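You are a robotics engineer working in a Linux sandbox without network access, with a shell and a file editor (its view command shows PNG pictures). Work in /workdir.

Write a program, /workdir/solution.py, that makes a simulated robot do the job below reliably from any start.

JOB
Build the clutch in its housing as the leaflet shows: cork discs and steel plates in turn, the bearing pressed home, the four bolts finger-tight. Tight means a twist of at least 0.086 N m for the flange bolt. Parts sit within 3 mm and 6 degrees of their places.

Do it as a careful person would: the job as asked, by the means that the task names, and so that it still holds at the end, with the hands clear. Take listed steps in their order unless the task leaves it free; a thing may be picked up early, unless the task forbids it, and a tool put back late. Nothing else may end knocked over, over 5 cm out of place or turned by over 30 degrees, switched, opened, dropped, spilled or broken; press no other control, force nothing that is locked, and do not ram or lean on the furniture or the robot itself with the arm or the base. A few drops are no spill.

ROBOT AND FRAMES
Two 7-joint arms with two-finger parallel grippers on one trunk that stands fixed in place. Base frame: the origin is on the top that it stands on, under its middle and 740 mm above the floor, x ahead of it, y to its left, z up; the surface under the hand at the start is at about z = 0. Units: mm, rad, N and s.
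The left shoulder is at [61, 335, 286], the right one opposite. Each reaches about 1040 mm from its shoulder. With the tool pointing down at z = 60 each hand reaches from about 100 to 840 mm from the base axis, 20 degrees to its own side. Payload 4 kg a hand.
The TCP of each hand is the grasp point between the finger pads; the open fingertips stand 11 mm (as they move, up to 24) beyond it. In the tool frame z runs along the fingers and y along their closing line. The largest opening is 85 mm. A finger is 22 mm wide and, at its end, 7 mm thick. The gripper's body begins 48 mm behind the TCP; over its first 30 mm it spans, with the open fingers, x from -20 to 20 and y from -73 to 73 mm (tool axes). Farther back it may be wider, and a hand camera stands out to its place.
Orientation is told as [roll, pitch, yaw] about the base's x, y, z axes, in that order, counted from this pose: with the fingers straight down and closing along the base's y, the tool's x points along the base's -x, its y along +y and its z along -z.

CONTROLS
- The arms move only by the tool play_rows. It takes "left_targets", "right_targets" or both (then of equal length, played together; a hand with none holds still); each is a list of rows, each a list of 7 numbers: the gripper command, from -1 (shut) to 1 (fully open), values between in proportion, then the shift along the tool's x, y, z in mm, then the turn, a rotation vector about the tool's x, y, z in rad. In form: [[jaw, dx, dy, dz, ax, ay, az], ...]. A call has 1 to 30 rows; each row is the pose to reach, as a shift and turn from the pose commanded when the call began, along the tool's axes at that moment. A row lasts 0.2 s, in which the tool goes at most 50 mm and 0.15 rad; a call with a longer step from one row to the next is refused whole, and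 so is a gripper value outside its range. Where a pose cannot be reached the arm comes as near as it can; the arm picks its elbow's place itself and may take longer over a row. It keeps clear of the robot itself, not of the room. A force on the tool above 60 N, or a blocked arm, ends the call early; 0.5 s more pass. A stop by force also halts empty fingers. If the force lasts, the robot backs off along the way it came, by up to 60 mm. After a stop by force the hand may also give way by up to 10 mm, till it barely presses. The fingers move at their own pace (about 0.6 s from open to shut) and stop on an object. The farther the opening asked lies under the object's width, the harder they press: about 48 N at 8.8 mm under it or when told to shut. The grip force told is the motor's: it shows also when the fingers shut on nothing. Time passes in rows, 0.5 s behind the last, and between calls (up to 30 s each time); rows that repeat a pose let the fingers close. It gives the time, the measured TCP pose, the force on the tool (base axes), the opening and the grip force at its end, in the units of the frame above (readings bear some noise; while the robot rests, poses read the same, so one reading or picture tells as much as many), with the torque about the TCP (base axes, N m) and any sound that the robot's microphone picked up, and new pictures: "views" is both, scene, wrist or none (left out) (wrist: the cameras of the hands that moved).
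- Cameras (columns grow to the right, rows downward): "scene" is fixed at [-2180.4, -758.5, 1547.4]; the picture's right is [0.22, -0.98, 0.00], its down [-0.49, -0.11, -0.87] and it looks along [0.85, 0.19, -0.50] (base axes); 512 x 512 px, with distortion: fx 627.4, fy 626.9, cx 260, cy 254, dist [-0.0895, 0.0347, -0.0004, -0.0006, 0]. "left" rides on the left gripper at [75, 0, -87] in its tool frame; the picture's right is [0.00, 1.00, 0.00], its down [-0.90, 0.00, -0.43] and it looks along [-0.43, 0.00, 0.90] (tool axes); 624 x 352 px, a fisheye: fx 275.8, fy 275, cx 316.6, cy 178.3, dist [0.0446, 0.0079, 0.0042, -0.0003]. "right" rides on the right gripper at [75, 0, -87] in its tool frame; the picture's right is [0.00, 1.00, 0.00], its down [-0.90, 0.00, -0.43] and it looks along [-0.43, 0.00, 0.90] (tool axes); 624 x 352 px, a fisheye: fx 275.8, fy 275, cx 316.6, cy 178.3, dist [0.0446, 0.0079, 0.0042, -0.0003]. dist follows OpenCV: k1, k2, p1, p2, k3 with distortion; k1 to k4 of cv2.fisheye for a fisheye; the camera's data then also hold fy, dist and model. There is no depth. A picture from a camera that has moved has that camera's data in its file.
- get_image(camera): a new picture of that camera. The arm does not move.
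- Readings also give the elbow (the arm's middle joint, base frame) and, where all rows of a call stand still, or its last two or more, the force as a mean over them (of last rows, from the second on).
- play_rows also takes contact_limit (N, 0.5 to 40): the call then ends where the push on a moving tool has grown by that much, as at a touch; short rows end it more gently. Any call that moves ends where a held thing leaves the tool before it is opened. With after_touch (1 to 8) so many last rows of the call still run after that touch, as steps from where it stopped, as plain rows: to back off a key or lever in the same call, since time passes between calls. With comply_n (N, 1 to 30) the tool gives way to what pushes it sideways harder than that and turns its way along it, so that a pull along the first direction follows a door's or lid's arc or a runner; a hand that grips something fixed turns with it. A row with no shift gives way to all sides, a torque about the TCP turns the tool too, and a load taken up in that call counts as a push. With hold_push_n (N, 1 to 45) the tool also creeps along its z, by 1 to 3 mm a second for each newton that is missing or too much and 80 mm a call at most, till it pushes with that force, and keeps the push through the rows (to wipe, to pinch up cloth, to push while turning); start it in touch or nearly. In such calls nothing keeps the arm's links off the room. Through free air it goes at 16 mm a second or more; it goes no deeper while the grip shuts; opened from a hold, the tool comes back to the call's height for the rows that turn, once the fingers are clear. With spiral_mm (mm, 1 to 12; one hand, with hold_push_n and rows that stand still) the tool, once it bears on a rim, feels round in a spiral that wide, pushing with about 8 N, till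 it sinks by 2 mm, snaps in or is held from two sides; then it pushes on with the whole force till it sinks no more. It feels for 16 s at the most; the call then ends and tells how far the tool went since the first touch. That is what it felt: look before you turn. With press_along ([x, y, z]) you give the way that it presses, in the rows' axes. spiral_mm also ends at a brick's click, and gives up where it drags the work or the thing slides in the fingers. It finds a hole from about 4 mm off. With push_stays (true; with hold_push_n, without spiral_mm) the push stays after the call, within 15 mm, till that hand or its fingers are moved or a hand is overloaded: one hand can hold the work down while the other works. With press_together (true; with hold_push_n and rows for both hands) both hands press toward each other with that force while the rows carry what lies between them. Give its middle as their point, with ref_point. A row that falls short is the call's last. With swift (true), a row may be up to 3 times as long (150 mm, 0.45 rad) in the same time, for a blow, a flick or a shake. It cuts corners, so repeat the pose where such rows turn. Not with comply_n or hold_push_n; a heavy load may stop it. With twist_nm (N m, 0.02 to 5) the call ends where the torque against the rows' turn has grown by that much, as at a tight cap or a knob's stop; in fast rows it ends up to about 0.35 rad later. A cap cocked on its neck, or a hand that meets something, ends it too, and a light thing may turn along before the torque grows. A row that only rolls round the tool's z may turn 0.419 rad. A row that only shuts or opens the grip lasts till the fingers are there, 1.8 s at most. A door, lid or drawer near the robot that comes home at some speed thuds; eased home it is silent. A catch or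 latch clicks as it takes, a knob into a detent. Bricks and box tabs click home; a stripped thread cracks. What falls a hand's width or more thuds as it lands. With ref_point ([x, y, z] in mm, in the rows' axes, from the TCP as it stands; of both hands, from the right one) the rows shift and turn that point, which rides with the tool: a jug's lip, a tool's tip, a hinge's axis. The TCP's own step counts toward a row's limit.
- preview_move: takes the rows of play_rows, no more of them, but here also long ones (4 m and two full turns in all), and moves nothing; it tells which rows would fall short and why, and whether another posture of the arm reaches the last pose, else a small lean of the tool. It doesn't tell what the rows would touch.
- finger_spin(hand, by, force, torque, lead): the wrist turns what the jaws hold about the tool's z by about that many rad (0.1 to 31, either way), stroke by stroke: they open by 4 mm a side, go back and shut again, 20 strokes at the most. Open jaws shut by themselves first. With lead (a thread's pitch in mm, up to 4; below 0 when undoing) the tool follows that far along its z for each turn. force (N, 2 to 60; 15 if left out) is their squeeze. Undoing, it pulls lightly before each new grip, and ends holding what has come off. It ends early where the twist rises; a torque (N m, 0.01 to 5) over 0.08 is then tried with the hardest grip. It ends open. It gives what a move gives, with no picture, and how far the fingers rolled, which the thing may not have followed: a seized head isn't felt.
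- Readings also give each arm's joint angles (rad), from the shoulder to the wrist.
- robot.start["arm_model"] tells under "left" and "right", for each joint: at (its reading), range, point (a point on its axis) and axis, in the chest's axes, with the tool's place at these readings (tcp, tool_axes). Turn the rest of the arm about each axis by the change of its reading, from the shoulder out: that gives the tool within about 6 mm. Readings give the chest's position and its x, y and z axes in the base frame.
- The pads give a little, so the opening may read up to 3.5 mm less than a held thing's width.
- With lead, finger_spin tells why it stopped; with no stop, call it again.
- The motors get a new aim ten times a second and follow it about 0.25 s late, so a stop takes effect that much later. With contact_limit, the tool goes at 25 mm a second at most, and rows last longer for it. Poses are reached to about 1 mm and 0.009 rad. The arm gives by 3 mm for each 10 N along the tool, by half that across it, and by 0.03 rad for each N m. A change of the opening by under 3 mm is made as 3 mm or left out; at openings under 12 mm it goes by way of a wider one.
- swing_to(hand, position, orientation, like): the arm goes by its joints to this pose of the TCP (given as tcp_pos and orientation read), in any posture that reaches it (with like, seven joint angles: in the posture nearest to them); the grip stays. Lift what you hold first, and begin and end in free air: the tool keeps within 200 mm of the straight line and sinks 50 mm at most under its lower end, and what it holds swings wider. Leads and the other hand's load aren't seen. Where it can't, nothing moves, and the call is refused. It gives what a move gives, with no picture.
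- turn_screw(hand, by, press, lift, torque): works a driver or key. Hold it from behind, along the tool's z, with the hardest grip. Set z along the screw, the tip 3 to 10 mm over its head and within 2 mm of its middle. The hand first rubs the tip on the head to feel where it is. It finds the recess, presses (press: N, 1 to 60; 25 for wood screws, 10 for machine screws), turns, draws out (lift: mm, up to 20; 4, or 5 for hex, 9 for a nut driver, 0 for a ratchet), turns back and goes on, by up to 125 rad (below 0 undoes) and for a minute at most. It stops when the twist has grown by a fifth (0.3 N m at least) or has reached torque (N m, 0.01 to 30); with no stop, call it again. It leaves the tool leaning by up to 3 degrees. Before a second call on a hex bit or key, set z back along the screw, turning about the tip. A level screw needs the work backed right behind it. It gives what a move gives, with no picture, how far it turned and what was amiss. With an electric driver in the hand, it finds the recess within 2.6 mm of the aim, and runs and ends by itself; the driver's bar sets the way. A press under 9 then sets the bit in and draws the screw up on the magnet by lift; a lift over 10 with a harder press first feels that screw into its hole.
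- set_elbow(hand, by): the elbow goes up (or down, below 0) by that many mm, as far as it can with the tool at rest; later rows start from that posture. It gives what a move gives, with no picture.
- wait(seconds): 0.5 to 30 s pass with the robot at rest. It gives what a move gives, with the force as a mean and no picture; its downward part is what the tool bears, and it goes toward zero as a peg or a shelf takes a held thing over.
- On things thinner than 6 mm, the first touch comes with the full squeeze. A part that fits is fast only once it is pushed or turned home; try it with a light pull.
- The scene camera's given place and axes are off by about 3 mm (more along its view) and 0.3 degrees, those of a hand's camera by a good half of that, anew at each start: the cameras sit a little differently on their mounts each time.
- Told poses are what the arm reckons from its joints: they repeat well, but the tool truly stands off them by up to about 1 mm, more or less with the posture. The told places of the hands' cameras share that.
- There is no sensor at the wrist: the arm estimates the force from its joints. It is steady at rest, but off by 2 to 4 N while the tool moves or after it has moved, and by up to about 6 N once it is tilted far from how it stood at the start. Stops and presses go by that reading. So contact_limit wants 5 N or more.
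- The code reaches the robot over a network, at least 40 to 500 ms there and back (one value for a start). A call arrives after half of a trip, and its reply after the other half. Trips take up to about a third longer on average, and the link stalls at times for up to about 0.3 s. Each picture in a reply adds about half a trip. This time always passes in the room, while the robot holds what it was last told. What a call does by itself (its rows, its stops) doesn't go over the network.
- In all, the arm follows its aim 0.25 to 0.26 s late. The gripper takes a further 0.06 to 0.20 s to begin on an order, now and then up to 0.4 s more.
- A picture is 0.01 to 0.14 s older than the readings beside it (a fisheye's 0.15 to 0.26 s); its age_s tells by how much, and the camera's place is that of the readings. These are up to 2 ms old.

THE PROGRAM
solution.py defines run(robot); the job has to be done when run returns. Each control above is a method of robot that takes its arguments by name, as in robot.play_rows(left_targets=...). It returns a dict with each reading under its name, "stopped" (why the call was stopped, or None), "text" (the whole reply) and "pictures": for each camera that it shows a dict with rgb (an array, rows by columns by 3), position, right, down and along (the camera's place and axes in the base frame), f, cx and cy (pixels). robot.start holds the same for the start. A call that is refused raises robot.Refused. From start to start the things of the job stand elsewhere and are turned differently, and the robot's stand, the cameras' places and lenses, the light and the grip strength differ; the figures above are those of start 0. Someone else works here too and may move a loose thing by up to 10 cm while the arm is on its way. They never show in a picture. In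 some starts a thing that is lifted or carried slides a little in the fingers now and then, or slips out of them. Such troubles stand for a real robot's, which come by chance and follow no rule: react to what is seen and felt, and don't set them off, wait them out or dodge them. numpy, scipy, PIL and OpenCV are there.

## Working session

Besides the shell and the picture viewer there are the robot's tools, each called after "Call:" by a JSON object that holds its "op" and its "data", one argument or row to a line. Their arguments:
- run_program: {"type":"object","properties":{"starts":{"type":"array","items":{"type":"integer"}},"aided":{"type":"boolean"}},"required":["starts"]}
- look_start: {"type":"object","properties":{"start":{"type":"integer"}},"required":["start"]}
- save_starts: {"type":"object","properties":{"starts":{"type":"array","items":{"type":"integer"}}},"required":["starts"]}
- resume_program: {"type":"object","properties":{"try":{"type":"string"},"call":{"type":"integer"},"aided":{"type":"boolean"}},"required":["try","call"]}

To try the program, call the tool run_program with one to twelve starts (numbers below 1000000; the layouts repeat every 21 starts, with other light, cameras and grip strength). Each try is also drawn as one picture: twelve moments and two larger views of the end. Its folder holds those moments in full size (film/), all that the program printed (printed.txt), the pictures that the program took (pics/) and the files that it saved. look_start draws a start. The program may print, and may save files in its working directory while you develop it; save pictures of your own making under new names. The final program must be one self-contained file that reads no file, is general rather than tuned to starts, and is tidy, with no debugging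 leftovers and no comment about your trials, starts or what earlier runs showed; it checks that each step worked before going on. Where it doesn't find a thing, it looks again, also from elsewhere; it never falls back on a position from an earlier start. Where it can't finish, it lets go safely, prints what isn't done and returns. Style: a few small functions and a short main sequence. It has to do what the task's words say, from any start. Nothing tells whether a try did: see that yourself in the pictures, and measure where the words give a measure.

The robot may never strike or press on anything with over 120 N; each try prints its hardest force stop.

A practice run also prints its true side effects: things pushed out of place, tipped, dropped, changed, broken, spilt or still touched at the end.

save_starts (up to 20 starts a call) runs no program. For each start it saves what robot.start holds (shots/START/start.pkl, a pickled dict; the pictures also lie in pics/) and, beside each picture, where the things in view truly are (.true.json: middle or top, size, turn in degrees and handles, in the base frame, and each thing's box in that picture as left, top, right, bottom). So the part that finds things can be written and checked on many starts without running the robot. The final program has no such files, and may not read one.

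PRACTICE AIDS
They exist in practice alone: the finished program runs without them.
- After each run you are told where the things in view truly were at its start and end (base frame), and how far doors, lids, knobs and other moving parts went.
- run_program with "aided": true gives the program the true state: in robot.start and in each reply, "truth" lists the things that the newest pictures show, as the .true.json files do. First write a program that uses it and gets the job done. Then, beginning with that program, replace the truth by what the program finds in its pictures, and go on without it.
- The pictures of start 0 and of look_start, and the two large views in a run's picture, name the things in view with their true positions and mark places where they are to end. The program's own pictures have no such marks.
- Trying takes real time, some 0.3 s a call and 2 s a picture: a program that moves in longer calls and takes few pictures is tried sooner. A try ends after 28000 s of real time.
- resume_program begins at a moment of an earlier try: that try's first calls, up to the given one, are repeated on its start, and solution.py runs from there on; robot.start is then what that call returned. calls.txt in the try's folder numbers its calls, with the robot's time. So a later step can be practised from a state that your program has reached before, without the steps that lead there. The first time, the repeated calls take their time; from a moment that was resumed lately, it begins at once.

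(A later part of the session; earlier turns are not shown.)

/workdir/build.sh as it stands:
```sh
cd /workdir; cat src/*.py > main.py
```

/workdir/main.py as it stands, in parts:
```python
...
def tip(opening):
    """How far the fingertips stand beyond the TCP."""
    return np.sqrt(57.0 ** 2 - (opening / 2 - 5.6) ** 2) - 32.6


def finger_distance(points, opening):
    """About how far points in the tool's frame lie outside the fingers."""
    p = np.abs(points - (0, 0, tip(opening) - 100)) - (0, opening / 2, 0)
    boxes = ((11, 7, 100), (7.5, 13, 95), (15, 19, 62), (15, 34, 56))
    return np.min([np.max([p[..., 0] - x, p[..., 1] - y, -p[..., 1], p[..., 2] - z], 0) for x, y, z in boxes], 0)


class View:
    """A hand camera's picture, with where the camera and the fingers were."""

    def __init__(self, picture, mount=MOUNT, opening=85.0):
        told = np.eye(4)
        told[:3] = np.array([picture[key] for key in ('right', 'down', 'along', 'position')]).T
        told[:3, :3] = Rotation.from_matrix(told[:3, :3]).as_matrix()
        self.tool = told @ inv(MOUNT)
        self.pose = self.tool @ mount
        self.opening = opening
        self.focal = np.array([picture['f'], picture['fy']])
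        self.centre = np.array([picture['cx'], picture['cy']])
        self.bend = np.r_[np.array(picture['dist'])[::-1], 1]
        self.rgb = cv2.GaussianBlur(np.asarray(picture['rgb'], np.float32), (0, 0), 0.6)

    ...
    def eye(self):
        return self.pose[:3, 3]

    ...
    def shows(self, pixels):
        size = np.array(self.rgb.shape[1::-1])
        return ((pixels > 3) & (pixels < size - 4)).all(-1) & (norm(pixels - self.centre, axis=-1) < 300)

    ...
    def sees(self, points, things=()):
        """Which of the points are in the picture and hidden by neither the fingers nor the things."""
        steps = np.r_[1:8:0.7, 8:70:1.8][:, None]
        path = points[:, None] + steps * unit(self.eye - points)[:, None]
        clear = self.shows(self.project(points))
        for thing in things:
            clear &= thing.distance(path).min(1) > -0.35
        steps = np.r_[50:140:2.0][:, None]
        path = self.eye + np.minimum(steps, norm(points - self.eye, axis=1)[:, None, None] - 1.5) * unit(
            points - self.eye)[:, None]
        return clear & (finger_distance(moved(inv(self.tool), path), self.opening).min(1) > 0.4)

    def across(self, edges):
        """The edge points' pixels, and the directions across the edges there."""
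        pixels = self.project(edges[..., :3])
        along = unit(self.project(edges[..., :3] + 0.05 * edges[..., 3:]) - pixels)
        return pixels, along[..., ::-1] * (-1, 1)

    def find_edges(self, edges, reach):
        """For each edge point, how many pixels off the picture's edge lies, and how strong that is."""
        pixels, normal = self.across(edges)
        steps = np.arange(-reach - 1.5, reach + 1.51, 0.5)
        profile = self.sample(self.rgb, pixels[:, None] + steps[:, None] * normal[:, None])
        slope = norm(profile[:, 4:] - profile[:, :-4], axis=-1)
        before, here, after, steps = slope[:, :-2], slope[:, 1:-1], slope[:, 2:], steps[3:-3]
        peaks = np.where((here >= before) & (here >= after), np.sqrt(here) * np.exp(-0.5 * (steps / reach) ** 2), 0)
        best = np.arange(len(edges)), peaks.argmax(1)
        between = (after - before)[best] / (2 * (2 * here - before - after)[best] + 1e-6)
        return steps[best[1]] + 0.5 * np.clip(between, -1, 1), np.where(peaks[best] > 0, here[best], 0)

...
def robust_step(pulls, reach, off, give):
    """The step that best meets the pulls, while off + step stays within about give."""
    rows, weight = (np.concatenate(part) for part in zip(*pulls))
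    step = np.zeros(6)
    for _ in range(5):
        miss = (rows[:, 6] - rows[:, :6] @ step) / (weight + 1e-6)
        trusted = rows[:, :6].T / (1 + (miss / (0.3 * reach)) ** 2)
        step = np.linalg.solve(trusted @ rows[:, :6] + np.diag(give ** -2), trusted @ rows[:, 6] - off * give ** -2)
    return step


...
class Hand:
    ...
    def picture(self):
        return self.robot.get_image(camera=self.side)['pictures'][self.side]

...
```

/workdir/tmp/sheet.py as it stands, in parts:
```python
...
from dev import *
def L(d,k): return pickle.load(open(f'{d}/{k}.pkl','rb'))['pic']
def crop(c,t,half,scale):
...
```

View /workdir/runs/011_start1/film.png

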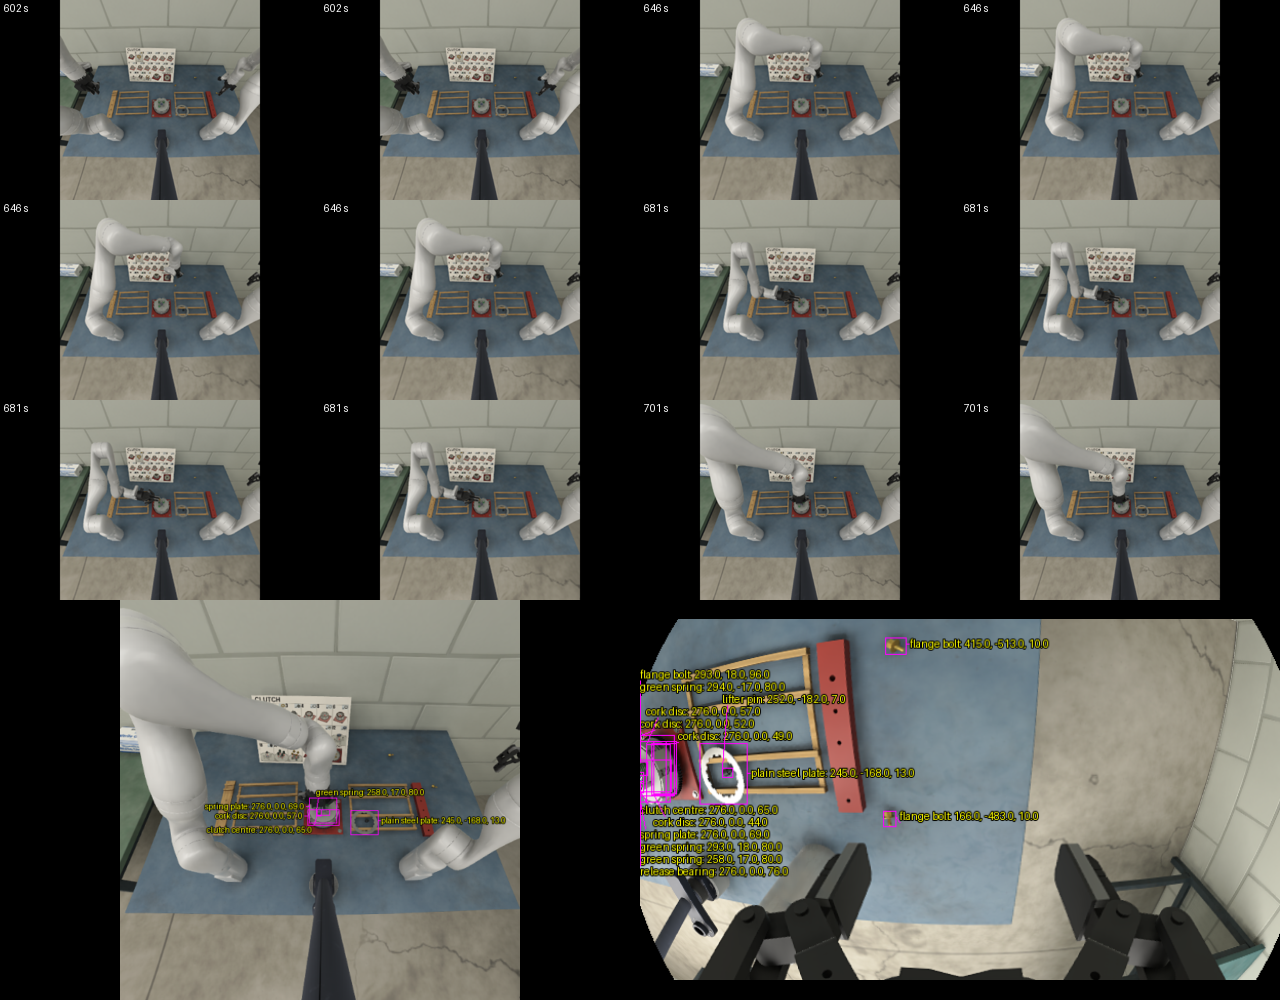

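```bash
cd /workdir; mkdir -p old; cp main.py old/main0.py; cp lab.py exp.py old/; rm src/*.py
cat > src/a_geometry.py <<'E'
"""Builds the clutch in its housing, step by step as the leaflet shows.

Poses are 4 x 4 matrices in the base frame, in mm. Each part is found by its colour in the hand
cameras' pictures, measured by fitting its edges, carried with a grasp that suits both ends of the
way, and looked at again once it is in.
"""
from dataclasses import dataclass
from functools import cached_property
from itertools import product

import cv2
import numpy as np
from numpy import cos, pi, radians, sin
from numpy.linalg import inv, norm
from scipy import ndimage
from scipy.spatial.transform import Rotation

UP = np.array([0.0, 0.0, 1.0])


class Trouble(Exception):
    """A step did not work; it may be tried again."""


# ---------------------------------------------------------------- geometry

def turn(x=0.0, y=0.0, z=0.0):
    """The pose that turns by this rotation vector."""
    pose = np.eye(4)
    pose[:3, :3] = cv2.Rodrigues(np.array([x, y, z], float))[0]
    return pose


def shift(x=0.0, y=0.0, z=0.0):
    pose = np.eye(4)
    pose[:3, 3] = x, y, z
    return pose


def moved(pose, points):
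    return np.asarray(points, float) @ pose[:3, :3].T + pose[:3, 3]


def rotvec(pose):
    return Rotation.from_matrix(pose[:3, :3]).as_rotvec()


def motion(step, about):
    """The motion that turns by step[3:] about a point and shifts by step[:3], in base axes."""
    return shift(*(about + step[:3])) @ turn(*step[3:]) @ shift(*-about)


def step_between(start, end):
    return np.r_[end[:3, 3] - start[:3, 3], rotvec(end @ inv(start))]


def straight(start, end, pace, turning):
    """Poses on the straight way from start to end, at most pace mm and turning rad apart."""
    step = step_between(start, end)
    count = int(max(norm(step[:3]) / pace, norm(step[3:]) / turning)) + 1
    return [motion(step * k / count, start[:3, 3]) @ start for k in range(1, count + 1)]


def unit(vectors):
    return vectors / (norm(vectors, axis=-1, keepdims=True) + 1e-12)


def around(count, first=0.0):
    return first + np.arange(count) * 2 * pi / count


def wrapped(angle):
    return (angle + pi) % (2 * pi) - pi


def lean(pose):
    return np.arccos(np.clip(pose[2, 2], -1, 1))


def leaning(toward, by):
    """The turn that leans z toward this bearing and keeps y level."""
    return turn(z=toward) @ turn(y=by)


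def gap(a, b):
    """The level distance between points."""
    return norm(np.asarray(a)[..., :2] - np.asarray(b)[..., :2], axis=-1)


def lattice(*axes):
    """All points whose coordinates are taken from the axes."""
    return np.stack(np.meshgrid(*axes, indexing='ij'), -1).astype(float)


def block(low, high, spacing):
    """Points that fill a box."""
    return lattice(*[np.linspace(a, b, int(abs(b - a) / spacing) + 2) for a, b in zip(low, high)]).reshape(-1, 3)


DOWN = turn(y=pi)


def tool_axes(yaw, pitch=0.0):
    """The tool pointing down, its camera looking toward yaw; pitch swings the fingers that way."""
    return turn(z=yaw) @ turn(y=-pitch) @ DOWN
E
cat > src/b_parts.py <<'E'


# ---------------------------------------------------------------- the parts

def arc(radius, z, angles=None, at=(0, 0)):
    """Points on a level circle, each with its tangent."""
    a = around(max(20, int(radius * 1.3))) if angles is None else np.ravel(angles)
    return np.c_[at[0] + radius * cos(a), at[1] + radius * sin(a), z + 0 * a, -sin(a), cos(a), 0 * a]


def line(start, end, count):
    start, end = np.array(start, float), np.array(end, float)
    points = start + (np.arange(count)[:, None] + 0.5) / count * (end - start)
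    return np.c_[points, np.tile(unit(end - start), (count, 1))]


def placed(pose, edges):
    return np.c_[moved(pose, edges[:, :3]), edges[:, 3:] @ pose[:3, :3].T]


def repeated(count, *edges):
    """The edges, repeated evenly round the z axis."""
    return np.vstack([placed(turn(z=a), np.vstack(edges)) for a in around(count)])


@dataclass(eq=False)
class Kind:
    """A kind of part, standing on its origin the way it is built in."""
    name: str
    colour: str
    face: tuple          # the ring that shows its colour from above: inner radius, outer radius, height
    tubes: list          # its body: inner radius, outer radius, bottom, top, and x, y where off the axis
    edges: list          # points on its sharp edges, with tangents
    grips: list = ()     # where the pads take it: a frame with y along their line, width, depth of the tips
    folds: int = 0       # how many ways round it fits; 0 for any
    sides: list = ()     # the tubes whose walls make its outline; it is then told by its outline alone
    leans: tuple = (0,)  # the leans at which it lies still, in degrees

    def __post_init__(self):
        self.tubes = np.array([tuple(tube) + (0, 0)[:6 - len(tube)] for tube in self.tubes], float)
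        self.edges = np.vstack(self.edges)
        self.radius, self.height = self.tubes[:, 1].max(), self.tubes[:, 3].max()
        self.small = self.radius < 12
        self.body = np.vstack([arc(r, z, around(int(r * 2) + 6), at)[:, :3] for inner, outer, bottom, top, *at in self.tubes
                               for r, z in block((inner, bottom, 0), (outer, top, 0), 3.5)[::2, :2]])

    def distance(self, points):
        """About how far points in the part's frame lie outside it; below 0 inside."""
        inner, outer, bottom, top, x, y = self.tubes.T
        r = np.hypot(points[..., :1] - x, points[..., 1:2] - y)
        z = points[..., 2:]
        radial = np.maximum(r - outer, np.where(inner > 0, inner - r, -outer))
        return np.maximum(radial, np.maximum(z - top, bottom - z)).min(-1)

    def outline(self, eye):
        """The edges, and the walls' outlines as seen from eye in the part's frame."""
        walls = [self.edges]
        for _, radius, bottom, top, _, _ in self.tubes[list(self.sides)]:
            spread = np.arccos(radius / max(np.hypot(*eye[:2]), radius))
            for a in np.arctan2(eye[1], eye[0]) + np.array([-spread, spread] if spread else []):
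                at = radius * cos(a), radius * sin(a)
                walls.append(line((*at, bottom + 1), (*at, top - 1), int(min(8, (top - bottom) / 1.6))))
        return np.vstack(walls)

    def resting(self, axes, point):
        """The pose with these axes in which the part stands on the level of the point, its middle over it."""
        return shift(*point) @ shift(*-moved(axes, (0, 0, self.height / 2))[:2],
                                     -moved(axes, self.body)[:, 2].min()) @ axes


def by_wall(angle, radius, z, width):
    """The two grips on a ring's wall, with the camera on either side."""
    return [(turn(z=angle) @ shift(radius, 0, z) @ turn(z=side), width, 3.5) for side in (pi / 2, -pi / 2)]


def by_ends(length):
    return shift(z=length / 2) @ turn(x=pi / 2), length, 3.5


POSTS = [(24 * cos(a), 24 * sin(a)) for a in radians([45, 225, 135, 315])]
WALL = radians(np.linspace(9, 36, 6))

HOUSING = Kind(
    'housing', 'red', (68, 79, 8), [(56, 61.5, 34, 68), (0, 66, 0, 34), (0, 8, 34, 62), (0, 113, 0, 12)],
    [repeated(8, arc(61.5, 68, WALL), arc(57.5, 68, WALL)), repeated(4, line((80, -78, 8), (80, 78, 8), 18))], folds=4)
WASHER = Kind(
    'thrust washer', 'gold', (12, 19, 4), [(11, 20, 0, 4)], [arc(20, 3.7), arc(11.4, 4)],
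    [(shift(z=2), 40, 3.5)], folds=2)
CENTRE = Kind(
    'clutch centre', 'steel', (38, 53, 5),
    [(8, 54, 0, 4.5), (33, 37, 0, 27), (8, 15, 0, 23)] + [(3, 5, 0, 54, *at) for at in POSTS],
    [arc(53.6, 4.5), arc(32.7, 27), arc(36.8, 27), arc(15, 23)] + [arc(3, 54, at=at) for at in POSTS],
    [(turn(z=pi / 4) @ shift(z=44), 58, 10)], folds=4)
CORK = Kind(
    'cork disc', 'cork', (44, 54, 3), [(43.5, 55, 0, 3)],
    [arc(43.5, 3), repeated(8, arc(55, 3, radians(np.linspace(10, 35, 5))), line((61, -5, 2.5), (61, 5, 2.5), 3),
                            line((56, 6, 2.5), (60.5, 6, 2.5), 2), line((56, -6, 2.5), (60.5, -6, 2.5), 2))],
    by_wall(pi / 8, 48.5, 1.5, 13), folds=8)
STEEL = Kind(
    'steel plate', 'steel', (41, 53, 2), [(37.5, 54, 0, 2)],
    [arc(54, 2), repeated(16, arc(41, 2, radians([-2, 2])), arc(37.5, 2, radians([8.5, 14])),
                          line((38.5, 3.6, 2), (40, 3.6, 2), 1), line((38.5, -3.6, 2), (40, -3.6, 2), 1))],
    by_wall(0, 45, 1, 18), folds=16)
PLATE = Kind(
    'spring plate', 'steel', (0, 54, 8), [(6, 55, 0, 8), (11, 14.5, 8, 18)],
    [arc(55, 8), arc(14.5, 18), arc(12, 18)] + [arc(5.35, 8, at=at) for at in POSTS],
    [(shift(z=13), 29, 3.5)], folds=4)
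BEARING = Kind(
    'bearing', 'blue', (6, 10, 9), [(0, 11, 0, 9)], [arc(9.6, 9, around(28)), arc(6.3, 9), arc(10.9, 0.5)],
    [(shift(z=7), 22, 3.5)])
PIN = Kind(
    'lifter pin', 'black', (0, 6, 11), [(0, 6.8, 8, 17), (0, 3.8, 1, 8), (0, 2.8, 0, 1)],
    [arc(6.7, 16.9), arc(6.7, 8), arc(3.75, 1), arc(2.8, 0)],
    [(shift(z=12.5), 13.6, 3.5), by_ends(17)], sides=[0, 1], leans=(0, 68, 90, 180))
SPRING = Kind(
    'spring', 'green', (0, 8, 12), [(0, 8.4, 0, 24)], [arc(8.4, 0.3), arc(8.4, 23.7)],
    [(shift(z=19), 16.8, 7), by_ends(24)], sides=[0], leans=(0, 90))
BOLT = Kind(
    'flange bolt', 'gold', (0, 7, 15), [(0, 9.5, 14, 15.8), (0, 2.9, 1.3, 14), (0, 6, 15.8, 23.8), (0, 1.9, 0, 1.3)],
    [arc(9.4, 14.1, around(28)), arc(9.4, 15.6, around(28)), arc(1.9, 0.1, around(10)), arc(2.85, 1.4, around(10)),
     repeated(6, line((-3.46, 6, 23.8), (3.46, 6, 23.8), 3), line((6.9, 0, 17), (6.9, 0, 23.3), 3))],
    [(shift(z=19.8), 12, 2.5), (shift(z=14.9), 19, 5)], sides=[1], leans=(106.4, 180))


@dataclass(eq=False)
class Thing:
    kind: Kind
    pose: np.ndarray
    score: float = 0.0

    def distance(self, points):
        return self.kind.distance(moved(inv(self.pose), points))

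    @property
    def middle(self):
        return moved(self.pose, (0, 0, self.kind.height / 2))

    @property
    def body(self):
        return moved(self.pose, self.kind.body)
E
cat > src/c_view.py <<'E'


# ---------------------------------------------------------------- pictures

MOUNT = shift(75, 0, -87.3) @ turn(y=-radians(25.5)) @ turn(z=pi / 2)
PAD_EDGES = np.vstack([edge for s in (1, -1) for edge in (
    line((11, s * 49.4, -25), (11, s * 49.4, -1), 8), line((11, s * 44.2, -25), (11, s * 44.2, 7), 8),
    line((11, s * 44.5, -25.8), (11, s * 48.2, -25.8), 4), line((11, s * 42.8, 8.1), (11, s * 44.2, 8.1), 3),
    line((-11, s * 42.8, -13), (-11, s * 42.8, 8), 8), line((-7, s * 42.55, 11.3), (7, s * 42.55, 11.3), 6))])
# Blocks that make a finger: half its width, its thickness, and from where to where behind its tip.
FINGER = ((11, 7, 0, 38), (7.5, 13, 5, 38), (15, 19, 38, 46), (19, 34, 46, 95))
# Logarithms, against the bench's, of red over green, blue over green and green; how high such things stand.
COLOURS = {'bench': (0, 0, -0.3, -1), 'steel': (0.15, -0.13, 0.35, 18), 'black': (0.13, -0.08, -0.7, 17),
           'cork': (0.36, -0.3, 0, 15), 'wood': (0.36, -0.5, 0.3, 13), 'gold': (0.36, -0.76, 0, 20),
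           'green': (-0.24, -0.42, -0.4, 25), 'red': (0.9, -0.15, -0.5, 21), 'blue': (-0.12, 0.17, -0.3, 10)}


def tip(opening):
    """How far the fingertips stand beyond the TCP."""
    return np.sqrt(57.0 ** 2 - (opening / 2 - 5.6) ** 2) - 32.6


def finger_distance(points, opening):
    """About how far points in the tool's frame lie outside the fingers."""
    x, y, behind = np.abs(points[..., 0]), np.abs(points[..., 1]) - opening / 2, tip(opening) - points[..., 2]
    return np.min([np.max([x - half, y - thick, -y, start - behind], 0) for half, thick, start, _ in FINGER], 0)


class View:
    """A hand camera's picture, with where the camera and the fingers were."""

    def __init__(self, picture, tool, opening, mount, bench):
        self.picture, self.tool, self.opening, self.bench = picture, tool, opening, bench
        self.pose = tool @ mount
        self.eye = self.pose[:3, 3]
        self.focal = np.array([picture['f'], picture['fy']])
        self.centre = np.array([picture['cx'], picture['cy']])
        self.bend = np.r_[np.array(picture['dist'])[::-1], 1]
        self.rgb = cv2.GaussianBlur(np.asarray(picture['rgb'], np.float32), (0, 0), 0.6)
        self.size = np.array(self.rgb.shape[1::-1])

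    def project(self, points):
        p = (points - self.eye) @ self.pose[:3, :3]
        r = np.hypot(p[..., 0], p[..., 1]) + 1e-9
        angle = np.arctan2(r, p[..., 2])
        return self.centre + self.focal * p[..., :2] * (angle * np.polyval(self.bend, angle ** 2) / r)[..., None]

    def nearest(self, pixels):
        """The rows and columns nearest to the pixels; the picture's border for those outside it."""
        whole = np.clip(np.rint(pixels), 0, self.size - 1).astype(int)
        return whole[..., 1], whole[..., 0]

    def read(self, image, points):
        return image[self.nearest(self.project(points))]

    @cached_property
    def blind(self):
        """The pixels that show the fingers or lie at the picture's border."""
        blind = (norm(lattice(*map(np.arange, self.size)) - self.centre, axis=-1).T > 300).astype(np.uint8)
        blind[:3] = blind[-25:] = blind[:, :3] = blind[:, -3:] = 1
        for (half, thick, start, end), side in product(FINGER, (-1, 1)):
            inner = self.opening / 2
            corners = block((-half, side * inner, tip(self.opening) - start),
                            (half, side * (inner + thick), tip(self.opening) - end), 10)
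            pixels = np.rint(self.project(moved(self.tool, corners))).astype(np.int32)
            cv2.fillConvexPoly(blind, cv2.convexHull(pixels), 1)
        return cv2.dilate(blind, np.ones((5, 5))) > 0

    @cached_property
    def colours(self):
        """For each pixel, the number of its colour; -1 where the view is blind."""
        red, green, blue = cv2.split(np.log((self.rgb + 8) / (self.bench + 8)).astype(np.float32))
        misses = [(red - green - r) ** 2 + (blue - green - b) ** 2 + (0.12 * (green - g)) ** 2
                  for r, b, g, _ in COLOURS.values()]
        return np.where(self.blind, -1, np.argmin(misses, 0)).astype(np.int8)

    @cached_property
    def contrast(self):
        """For eight directions, how much the picture changes along each at every pixel."""
        soft = cv2.GaussianBlur(self.rgb, (0, 0), 0.8)
        dx, dy = (cv2.Sobel(soft, -1, *order) / 3 for order in ((1, 0), (0, 1)))
        change = np.array([norm(dx * cos(a) + dy * sin(a), axis=-1) for a in around(16)[:8]], np.float32)
        return np.sqrt(np.minimum(change, 70))

    def sees(self, points, things=()):
        """Which of the points are in the picture and hidden by neither the fingers nor the things."""
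        pixels = self.project(points)
        clear = (np.abs(pixels - self.size / 2) < self.size / 2 - 4).all(-1) & (norm(pixels - self.centre, axis=-1) < 300)
        ray = unit(self.eye - points)[:, None]
        for thing in things:
            steps = np.r_[1:8:0.7, 8:70:1.8][:, None]
            clear[clear] = thing.distance(points[clear, None] + steps * ray[clear]).min(1) > -0.35
        steps = np.minimum(np.r_[70:140:2.0][:, None], norm(points - self.eye, axis=1)[:, None, None] - 1.5)
        return clear & (finger_distance(moved(inv(self.tool), self.eye - steps * ray), self.opening).min(1) > 0.4)

    def edges_of(self, thing, others=()):
        """The thing's edges that the view shows."""
        edges = placed(thing.pose, thing.kind.outline(moved(inv(thing.pose), self.eye)))
        if thing.kind.sides:
            behind = edges[:, None, :3] + np.r_[1:28:0.7][:, None] * unit(edges[:, :3] - self.eye)[:, None]
            edges = edges[thing.distance(behind).min(1) > -0.35]
        return edges[self.sees(edges[:, :3], {thing, *others})]

    def across(self, edges):
        """The edge points' pixels, and the directions across the edges there."""
        pixels = self.project(edges[:, :3])
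        along = unit(self.project(edges[:, :3] + 0.05 * edges[:, 3:]) - pixels)
        return pixels, along[:, ::-1] * (-1, 1)

    def match(self, edges, offsets):
        """For each offset of the edges, how well they then lie on the picture's."""
        normal = self.across(edges)[1]
        direction = np.rint(np.arctan2(normal[:, 1], normal[:, 0]) * 8 / pi).astype(int) % 8
        strength = self.contrast[(direction, *self.nearest(self.project(edges[:, :3] + offsets[:, None])))]
        return strength.sum(1) / max(len(edges), 15)

    def find_edges(self, edges, reach):
        """For each edge point, how many pixels off the picture's edge lies, and how strong that is."""
        pixels, normal = self.across(edges)
        steps = np.arange(-reach - 1.5, reach + 1.51, 0.5)
        at = (pixels[:, None] + steps[:, None] * normal[:, None]).T[::-1]
        profile = np.array([ndimage.map_coordinates(self.rgb[..., k], at, order=1, mode='nearest') for k in range(3)]).T
        slope = norm(profile[:, 4:] - profile[:, :-4], axis=-1)
        before, here, after, steps = slope[:, :-2], slope[:, 1:-1], slope[:, 2:], steps[3:-3]
        peaks = np.where((here >= before) & (here >= after), np.sqrt(here) * np.exp(-0.5 * (steps / reach) ** 2), 0)
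        best = np.arange(len(edges)), peaks.argmax(1)
        between = (after - before)[best] / (2 * (2 * here - before - after)[best] + 1e-6)
        return steps[best[1]] + 0.5 * np.clip(between, -1, 1), np.where(peaks[best] > 0, here[best], 0)

    def pull(self, edges, reach, about):
        """Rows (Jacobian | offset | weight) for the step about a point that lays the edges on the picture's."""
        points = edges[:, :3]
        pixels, normal = self.across(edges)
        offset, strength = self.find_edges(edges, reach)
        slope = np.stack([((self.project(points + d) - pixels) * normal).sum(1) for d in np.eye(3) * 0.01], 1) * 100
        return np.c_[slope, np.cross(points - about, slope), offset, np.clip(strength / 20 - 0.3, 0, 1) ** 2]


def robust_step(rows, reach, off, give):
    """The step that best meets the pulls, while off + step stays within about give."""
    slopes, offset, weight = rows[:, :6], rows[:, 6], rows[:, 7]
    step, stiffness = np.zeros(6), np.array(give, float) ** -2
    for _ in range(5):
        trusted = slopes.T * weight / (1 + ((offset - slopes @ step) / (0.3 * reach)) ** 2)
        step = np.linalg.solve(trusted @ slopes + np.diag(stiffness), trusted @ offset - off * stiffness)
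    return step


def fit_together(things, views, others, give, reaches=(4, 3, 2, 1.5, 1.5)):
    """The motion that lays the things' edges on the views', and the share of them that then lie there."""
    step, about = np.zeros(6), things[0].middle
    for reach in (*reaches, None):
        there = [Thing(thing.kind, motion(step, about) @ thing.pose) for thing in things]
        edges = [np.vstack([view.edges_of(thing, [*there, *others]) for thing in there]) for view in views]
        if reach:
            rows = np.vstack([view.pull(seen, reach, about + step[:3]) for view, seen in zip(views, edges)])
            step = step + robust_step(rows, reach, step, give)
    offset, strength = np.hstack([view.find_edges(seen, 1.5) for view, seen in zip(views, edges)])
    return motion(step, about), ((np.abs(offset) < 0.9) & (strength > 9)).sum() / max(len(offset), 15)


def fit(thing, views, others, give, reaches=(4, 3, 2, 1.5, 1.5)):
    change, score = fit_together([thing], views, others, give, reaches)
    return Thing(thing.kind, change @ thing.pose, score)


def calibrated(pictures):
    """Where a camera truly sits on its hand, told from the open fingers; and the bench's colour in it."""
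    pixels = np.array([picture['rgb'] for picture in pictures], np.float32)
    red, green, blue = np.moveaxis(pixels, -1, 0)
    bench = np.median(pixels[(blue > 1.1 * red) & (blue > 0.95 * green) & (blue > 50)], 0)
    view = View({**pictures[0], 'rgb': 255 * (np.median(pixels, 0) / 255) ** 0.6}, np.eye(4), 85, MOUNT, bench)
    offsets = block((-5, -5, -5), (5, 5, 5), 0.5)
    step = np.r_[offsets[view.match(PAD_EDGES, offsets).argmax()], 0, 0, 0]
    for reach in (2, 1.5, 1.5, 1.5):
        rows = view.pull(placed(motion(step, 0 * UP), PAD_EDGES), reach, step[:3])
        step = step + robust_step(rows, reach, step, (10, 10, 10, 0.004, 0.004, 0.004))
    return inv(motion(step, 0 * UP)) @ MOUNT, bench
E
cat > src/d_find.py <<'E'


# ---------------------------------------------------------------- finding and measuring

CELL = 2.0
FIXED = 1e-3


def shown(view, points, *colours):
    """Which of the points show one of the colours."""
    return np.isin(view.read(view.colours, points), [list(COLOURS).index(colour) for colour in colours])


def spots(kind, views, cells, levels):
    """The points over the cells where the views show the kind's colour in its shape: (match, point), best first."""
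    inner, outer, _ = kind.face
    steps = CELL * np.arange(-(outer // CELL) - 5, outer // CELL + 6)
    r = norm(lattice(steps, steps), axis=-1)
    face, rim = (r >= inner) & (r <= outer), (abs(r - outer - 7) <= 2) | (abs(r - inner + 9) <= 3)

    def match(view, z):
        colours = view.read(view.colours, cells + z * UP)
        same = colours == list(COLOURS).index(kind.colour)
        return (cv2.filter2D(same.astype(np.float32), -1, face / face.sum())
                - cv2.filter2D((same | (colours < 0)).astype(np.float32), -1, rim / rim.sum())).clip(0)

    matches = np.array([np.sort([match(view, z) for view in views], 0)[-2:].mean(0) for z in levels])
    best, points = matches.max(0), cells + np.array(levels)[matches.argmax(0)][..., None] * UP
    found = []
    peaks = (best > 0.12) & (best == ndimage.maximum_filter(best, 7))
    for value, point in sorted(zip(best[peaks], points[peaks]), key=lambda spot: -spot[0]):
        if all(gap(point, other) > min(1.6 * kind.radius, 40) for _, other in found):
            found.append((value, point))
    return found


def orientations(kind):
    """The ways in which a loose part may be turned."""
    if kind.sides:
        return [leaning(a, by) for by in radians(range(0, 91 if kind is SPRING else 181, 15))
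                for a in around(int(20 * sin(by)) + 1)]
    yaws = around(96)[:96 // kind.folds] if kind.folds > 2 else [0]
    tilts = [np.eye(4)] + [turn(0.16 * cos(a), 0.16 * sin(a)) for a in around(6)]
    return [tilt @ turn(z=yaw) for yaw in yaws for tilt in (tilts if kind is not HOUSING else tilts[:1])]


def colour_share(thing, views, others=()):
    """How much of the thing's coloured face shows that colour."""
    kind = thing.kind
    colours = {'gold': ('gold', 'wood'), 'cork': ('cork', 'wood')}.get(kind.colour, [kind.colour])
    inner, outer, z = kind.face
    face = np.vstack([arc(r, z)[:, :3] for r in np.linspace(inner + 1, outer - 1, 3)])
    points = thing.body if kind.sides else moved(thing.pose, face)
    hits = np.hstack([shown(view, points[view.sees(points, others if kind.sides else [thing, *others])], *colours)
                      for view in views])
    return hits.sum() / max(len(hits), 15)


def at_rest(thing, views, others):
    """The thing, set to the lean and the level at which such a part lies, where the views agree with that."""
    kind, pose = thing.kind, thing.pose
    toward = np.arctan2(pose[1, 2], pose[0, 2])
    rest = radians(min(kind.leans, key=lambda degrees: abs(radians(degrees) - lean(pose))))
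    axes = leaning(toward, rest) @ inv(leaning(toward, lean(pose))) @ shift(*-pose[:3, 3]) @ pose
    if abs(rest - lean(pose)) > (0.25 if kind.small else 0.03):
        return thing
    bottom = thing.middle[2] - moved(kind.resting(axes, 0 * UP), (0, 0, kind.height / 2))[2]
    level = next((level for level in (0, 12) if abs(bottom - level) < 2.5), bottom)
    guess = Thing(kind, kind.resting(axes, (*thing.middle[:2], level)))
    rested = fit(guess, views, others, (3, 3, 0.05 if level in (0, 12) else 2, FIXED, FIXED, 0.2), (2, 1.5, 1.5))
    return rested if rested.score > thing.score - 0.12 else thing


def measure(kind, point, views, others):
    """The part whose coloured face lies near the point, fitted to the views."""
    offsets = lattice(*[np.arange(-2.4, 2.5, 1.2)] * 2, np.arange(-4, 4.1, 2)).reshape(-1, 3)
    guesses = []
    for axes in orientations(kind):
        guess = Thing(kind, shift(*point) @ axes @ shift(z=-kind.face[2]))
        matches = sum(view.match(view.edges_of(guess), offsets) for view in views)
        guesses.append((matches.max(), Thing(kind, shift(*offsets[matches.argmax()]) @ guess.pose)))
    guesses.sort(key=lambda guess: -guess[0])
    fits = [fit(guess, views, others, (3, 3, 3, 0.1, 0.1, 0.1)) for _, guess in guesses[:6]]
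    thing = at_rest(max(fits, key=lambda thing: thing.score + colour_share(thing, views, others)), views, others)
    if kind.small:
        toward = np.arctan2(thing.pose[1, 2], thing.pose[0, 2])
        thing.pose = shift(*thing.pose[:3, 3]) @ leaning(toward, lean(thing.pose))
    if kind is WASHER:
        thing.pose = thing.pose @ turn(z=board_bearing(thing, views) - pi / 2)
    return thing


def board_bearing(washer, views):
    """Which way the board under the washer runs: the pads are clear of its battens only along it."""
    angles = around(48)
    wood = sum(shown(view, moved(washer.pose, arc(31, -8, angles)[:, :3]), 'wood', 'cork', 'gold') for view in views)
    return np.angle(wood @ np.exp(2j * angles)) / 2


def convincing(thing, views, others):
    return thing.score > 0.45 and colour_share(thing, views, others) > 0.45


def clutter(views, thing=None):
    """A function that tells up to what height other things may stand at points, by the colours there."""
    images = []
    for view in views:
        heights = np.array([colour[3] for colour in COLOURS.values()] + [26], np.float32)[view.colours]
        for point in thing.body if thing else ():
            radius = 2.8 * view.focal[0] / norm(point - view.eye)
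            cv2.circle(heights, np.rint(view.project(point)).astype(int).tolist(), round(radius), -1, -1)
        images.append(cv2.dilate(cv2.erode(heights, np.ones((4, 4))), np.ones((8, 8))))
    return lambda points: np.min([view.read(image, points) for view, image in zip(views, images)], 0)


def bench_and_leaflet(views, cells):
    """The cells where loose parts may lie; the frame of the leaflet's foot, and half its width."""
    bare = np.any([shown(view, cells, 'bench') for view in views], 0).astype(np.uint8)
    _, labels, stats, _ = cv2.connectedComponentsWithStats(cv2.morphologyEx(bare, cv2.MORPH_OPEN, np.ones((9, 9))))
    left, top, width, height, _ = stats[1 + stats[1:, 4].argmax()]
    bench = np.zeros(bare.shape, bool)
    bench[top + 5:top + height - 5, left + 5:left + width - 5] = True
    covered = (bench & (bare == 0) & (cells[..., 0] > 400)).astype(np.uint8)
    covered = cv2.morphologyEx(covered, cv2.MORPH_OPEN, np.ones((62, 62)))
    if not covered.any():
        raise Trouble('the leaflet was not found')
    corners = cv2.boxPoints(cv2.minAreaRect(cells[covered > 0][:, :2].astype(np.float32)))
    right, left = sorted(sorted(corners, key=lambda corner: corner[0])[:2], key=lambda corner: corner[1])
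    foot = shift(*(left + right) / 2) @ turn(z=np.arctan2(right[0] - left[0], left[1] - right[1]))
    half = norm(left - right) / 2
    local = moved(inv(foot), cells)
    return bench & ((local[..., 0] < -3) | (np.abs(local[..., 1]) > half + 3)), foot, half
E
sh build.sh
cat > tmp/t.py <<'E'
import sys;sys.path.insert(0,'/workdir')
from main import *
import pickle,glob,os,json,time
np.set_printoptions(precision=2,suppress=True,linewidth=200)
def L(d,k): return pickle.load(open(f'{d}/{k}.pkl','rb'))['pic']
def told(p):
    T=np.eye(4);T[:3]=np.array([p[k] for k in ('right','down','along','position')]).T;T[:3,:3]=Rotation.from_matrix(T[:3,:3]).as_matrix();return T@inv(MOUNT)
def save(n,im): cv2.imwrite(n,np.ascontiguousarray(np.clip(im,0,255).astype('u1')[...,::-1]))
def grid(ims,n):
    ims=list(ims)
    while len(ims)%n: ims.append(np.zeros_like(ims[0]))
    return np.vstack([np.hstack(ims[i:i+n]) for i in range(0,len(ims),n)])
PAL=np.array([(50,50,80),(255,255,255),(0,0,0),(200,100,100),(150,110,50),(255,255,0),(0,255,0),(255,0,0),(0,200,255),(120,0,120)],'f4')
def show(v,at,things=(),half=100,size=400,text='',others=(),img=None):
    o=v.project(np.array(at,float));s=size/2/half
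    M=np.array([[-s,0,size/2+s*o[0]],[0,-s,size/2+s*o[1]]])
    im=np.clip(cv2.warpAffine(v.rgb if img is None else img,M,(size,size),flags=cv2.INTER_CUBIC),0,255).astype('u1')
    for t in things:
        for u in v.project(v.edges_of(t,[*things,*others])[:,:3])@M[:,:2].T+M[:,2]:
            cv2.circle(im,(int(u[0]*8),int(u[1]*8)),7,(255,0,0),-1,cv2.LINE_AA,3)
    for i,x in enumerate(text.split('\n')): cv2.putText(im,x,(3,14+15*i),0,.45,(255,255,0),1,cv2.LINE_AA)
    return im
def desc(t):
    T=t.pose;return f'{t.kind.name} {t.middle.round(1)} lean {np.degrees(lean(T)):.1f} yaw {np.degrees(np.arctan2(T[1,0],T[0,0])):.1f} s{t.score:.2f}'
E
cat > tmp/sv.py <<'E'
from t import *
def survey(s):
    f=f'/workdir/tmp/cal{s}.pkl';sv=pickle.load(open(f'/workdir/runs/005_start{s}/survey.pkl','rb'))
    if not os.path.exists(f): pickle.dump((calibrated(sv[:4]),calibrated(sv[4:])),open(f,'wb'))
    m=pickle.load(open(f,'rb'));return [View(p,told(p),85,*m[i//4]) for i,p in enumerate(sv)]
def truths(s):
    th={}
    for f in glob.glob(f'/workdir/shots/{s}/pics/*.true.json'):
        for t in json.load(open(f))['things']: th[(t['name'],tuple(t['centre']))]=t
    return list(th.values())
NAME={'thrust washer':WASHER,'clutch centre':CENTRE,'cork disc':CORK,'plain steel plate':STEEL,'spring plate':PLATE,'release bearing':BEARING,'lifter pin':PIN,'green spring':SPRING,'flange bolt':BOLT}
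E
cat > tmp/a.py <<'E'
from sv import *
cells=lattice(np.arange(-120,820,CELL),np.arange(-1020,860,CELL),[0])[:,:,0]
for s in range(11):
    t0=time.time();vs=survey(s);old=pickle.load(open(f'mounts{s}.pkl','rb'));new=pickle.load(open(f'cal{s}.pkl','rb'))
    ok,foot,half=bench_and_leaflet(vs,cells);print('==',s,[(n[0]-o)[:3,3] for n,o in zip(new,old)],foot[:2,3],np.degrees(foot[1,0]).round(1),half,cells[ok].min(0),cells[ok].max(0))
    tr=truths(s);H=spots(HOUSING,vs,cells,[8]);print('  H',[(round(float(v),2),p[:2]) for v,p in H[:2]])
    ok&=np.abs(cells-H[0][1])[...,:2].max(-1)>82
    for k,n,z in [(WASHER,1,19),(CENTRE,1,6),(CORK,4,14),(STEEL,3,14),(PLATE,1,15),(BEARING,1,9),(PIN,1,12),(SPRING,4,14),(BOLT,4,10)]:
        sp=[(v,p) for v,p in spots(k,vs,cells,[z]) if ok[int((p[0]+120)/2),int((p[1]+1020)/2)]]
        T=[t['centre'] for t in tr if NAME.get(t['name']) is k]
        print('  ',k.name[:8],len(T),' '.join(f"{v:.2f}"+('*' if any(gap(p,c)<10 for c in T) else f'({p[0]:.0f},{p[1]:.0f})' if i<n else '') for i,(v,p) in enumerate(sp[:n+2])),end=' |')
    print(round(time.time()-t0,1))
save('a.png',grid([PAL[vs[1].colours],np.where(vs[1].blind[...,None],vs[1].rgb*2,vs[1].rgb/2)],2))
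E
cd tmp; python a.py
```

```text
Traceback (most recent call last):
  File "/workdir/tmp/a.py", line 5, in <module>
    ok,foot,half=bench_and_leaflet(vs,cells);print('==',s,[(n[0]-o)[:3,3] for n,o in zip(new,old)],foot[:2,3],np.degrees(foot[1,0]).round(1),half,cells[ok].min(0),cells[ok].max(0))
                 ~~~~~~~~~~~~~~~~~^^^^^^^^^^
  File "/workdir/main.py", line 541, in bench_and_leaflet
    bare = np.any([shown(view, cells, 'bench') for view in views], 0).astype(np.uint8)
                   ~~~~~^^^^^^^^^^^^^^^^^^^^^^
  File "/workdir/main.py", line 434, in shown
    return np.isin(view.read(view.colours, points), [list(COLOURS).index(colour) for colour in colours])
                             ^^^^^^^^^^^^
  File "/workdir/main.py", line 320, in colours
    return np.where(self.blind, -1, np.argmin(misses, 0)).astype(np.int8)
                    ^^^^^^^^^^
  File "/workdir/main.py", line 311, in blind
    cv2.fillConvexPoly(blind, cv2.convexHull(pixels), 1)
    ~~~~~~~~~~~~~~~~~~^^^^^^^^^^^^^^^^^^^^^^^^^^^^^^^^^^
cv2.error: OpenCV(4.12.0) :-1: error: (-5:Bad argument) in function 'fillConvexPoly'
> Overload resolution failed:
>  - Layout of the output array img is incompatible with cv::Mat
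>  - Expected Ptr<cv::UMat> for argument 'img'
```

```bash
cd /workdir; ls; ls src tmp runs old; wc -l src/*.py
```

```text
__pycache__
build.sh
dev.py
exp.py
lab.py
main.py
old
pics
runs
shots
solution.py
src
start0
tmp
old:
exp.py
lab.py
main0.py

runs:
002_start0
003_start1
004_start1
005_start0
005_start1
005_start10
005_start2
005_start3
005_start4
005_start5
005_start6
005_start7
005_start8
005_start9
006_start1
007_start1
008_start1
009_start1
010_start1
011_start1
012_start1
013_start1

src:
a_geometry.py
b_parts.py
c_view.py
d_find.py

tmp:
__pycache__
a.png
a.py
b.png
bolts.pkl
cal0.pkl
dims.py
m0.png
m1.png
m2.png
m3.png
meas.py
mont.py
mounts0.pkl
mounts1.pkl
mounts10.pkl
mounts2.pkl
mounts3.pkl
mounts4.pkl
mounts5.pkl
mounts6.pkl
mounts7.pkl
mounts8.pkl
mounts9.pkl
sheet.py
sv.py
t.py
  105 src/a_geometry.py
  140 src/b_parts.py
  178 src/c_view.py
  132 src/d_find.py
  555 total
```

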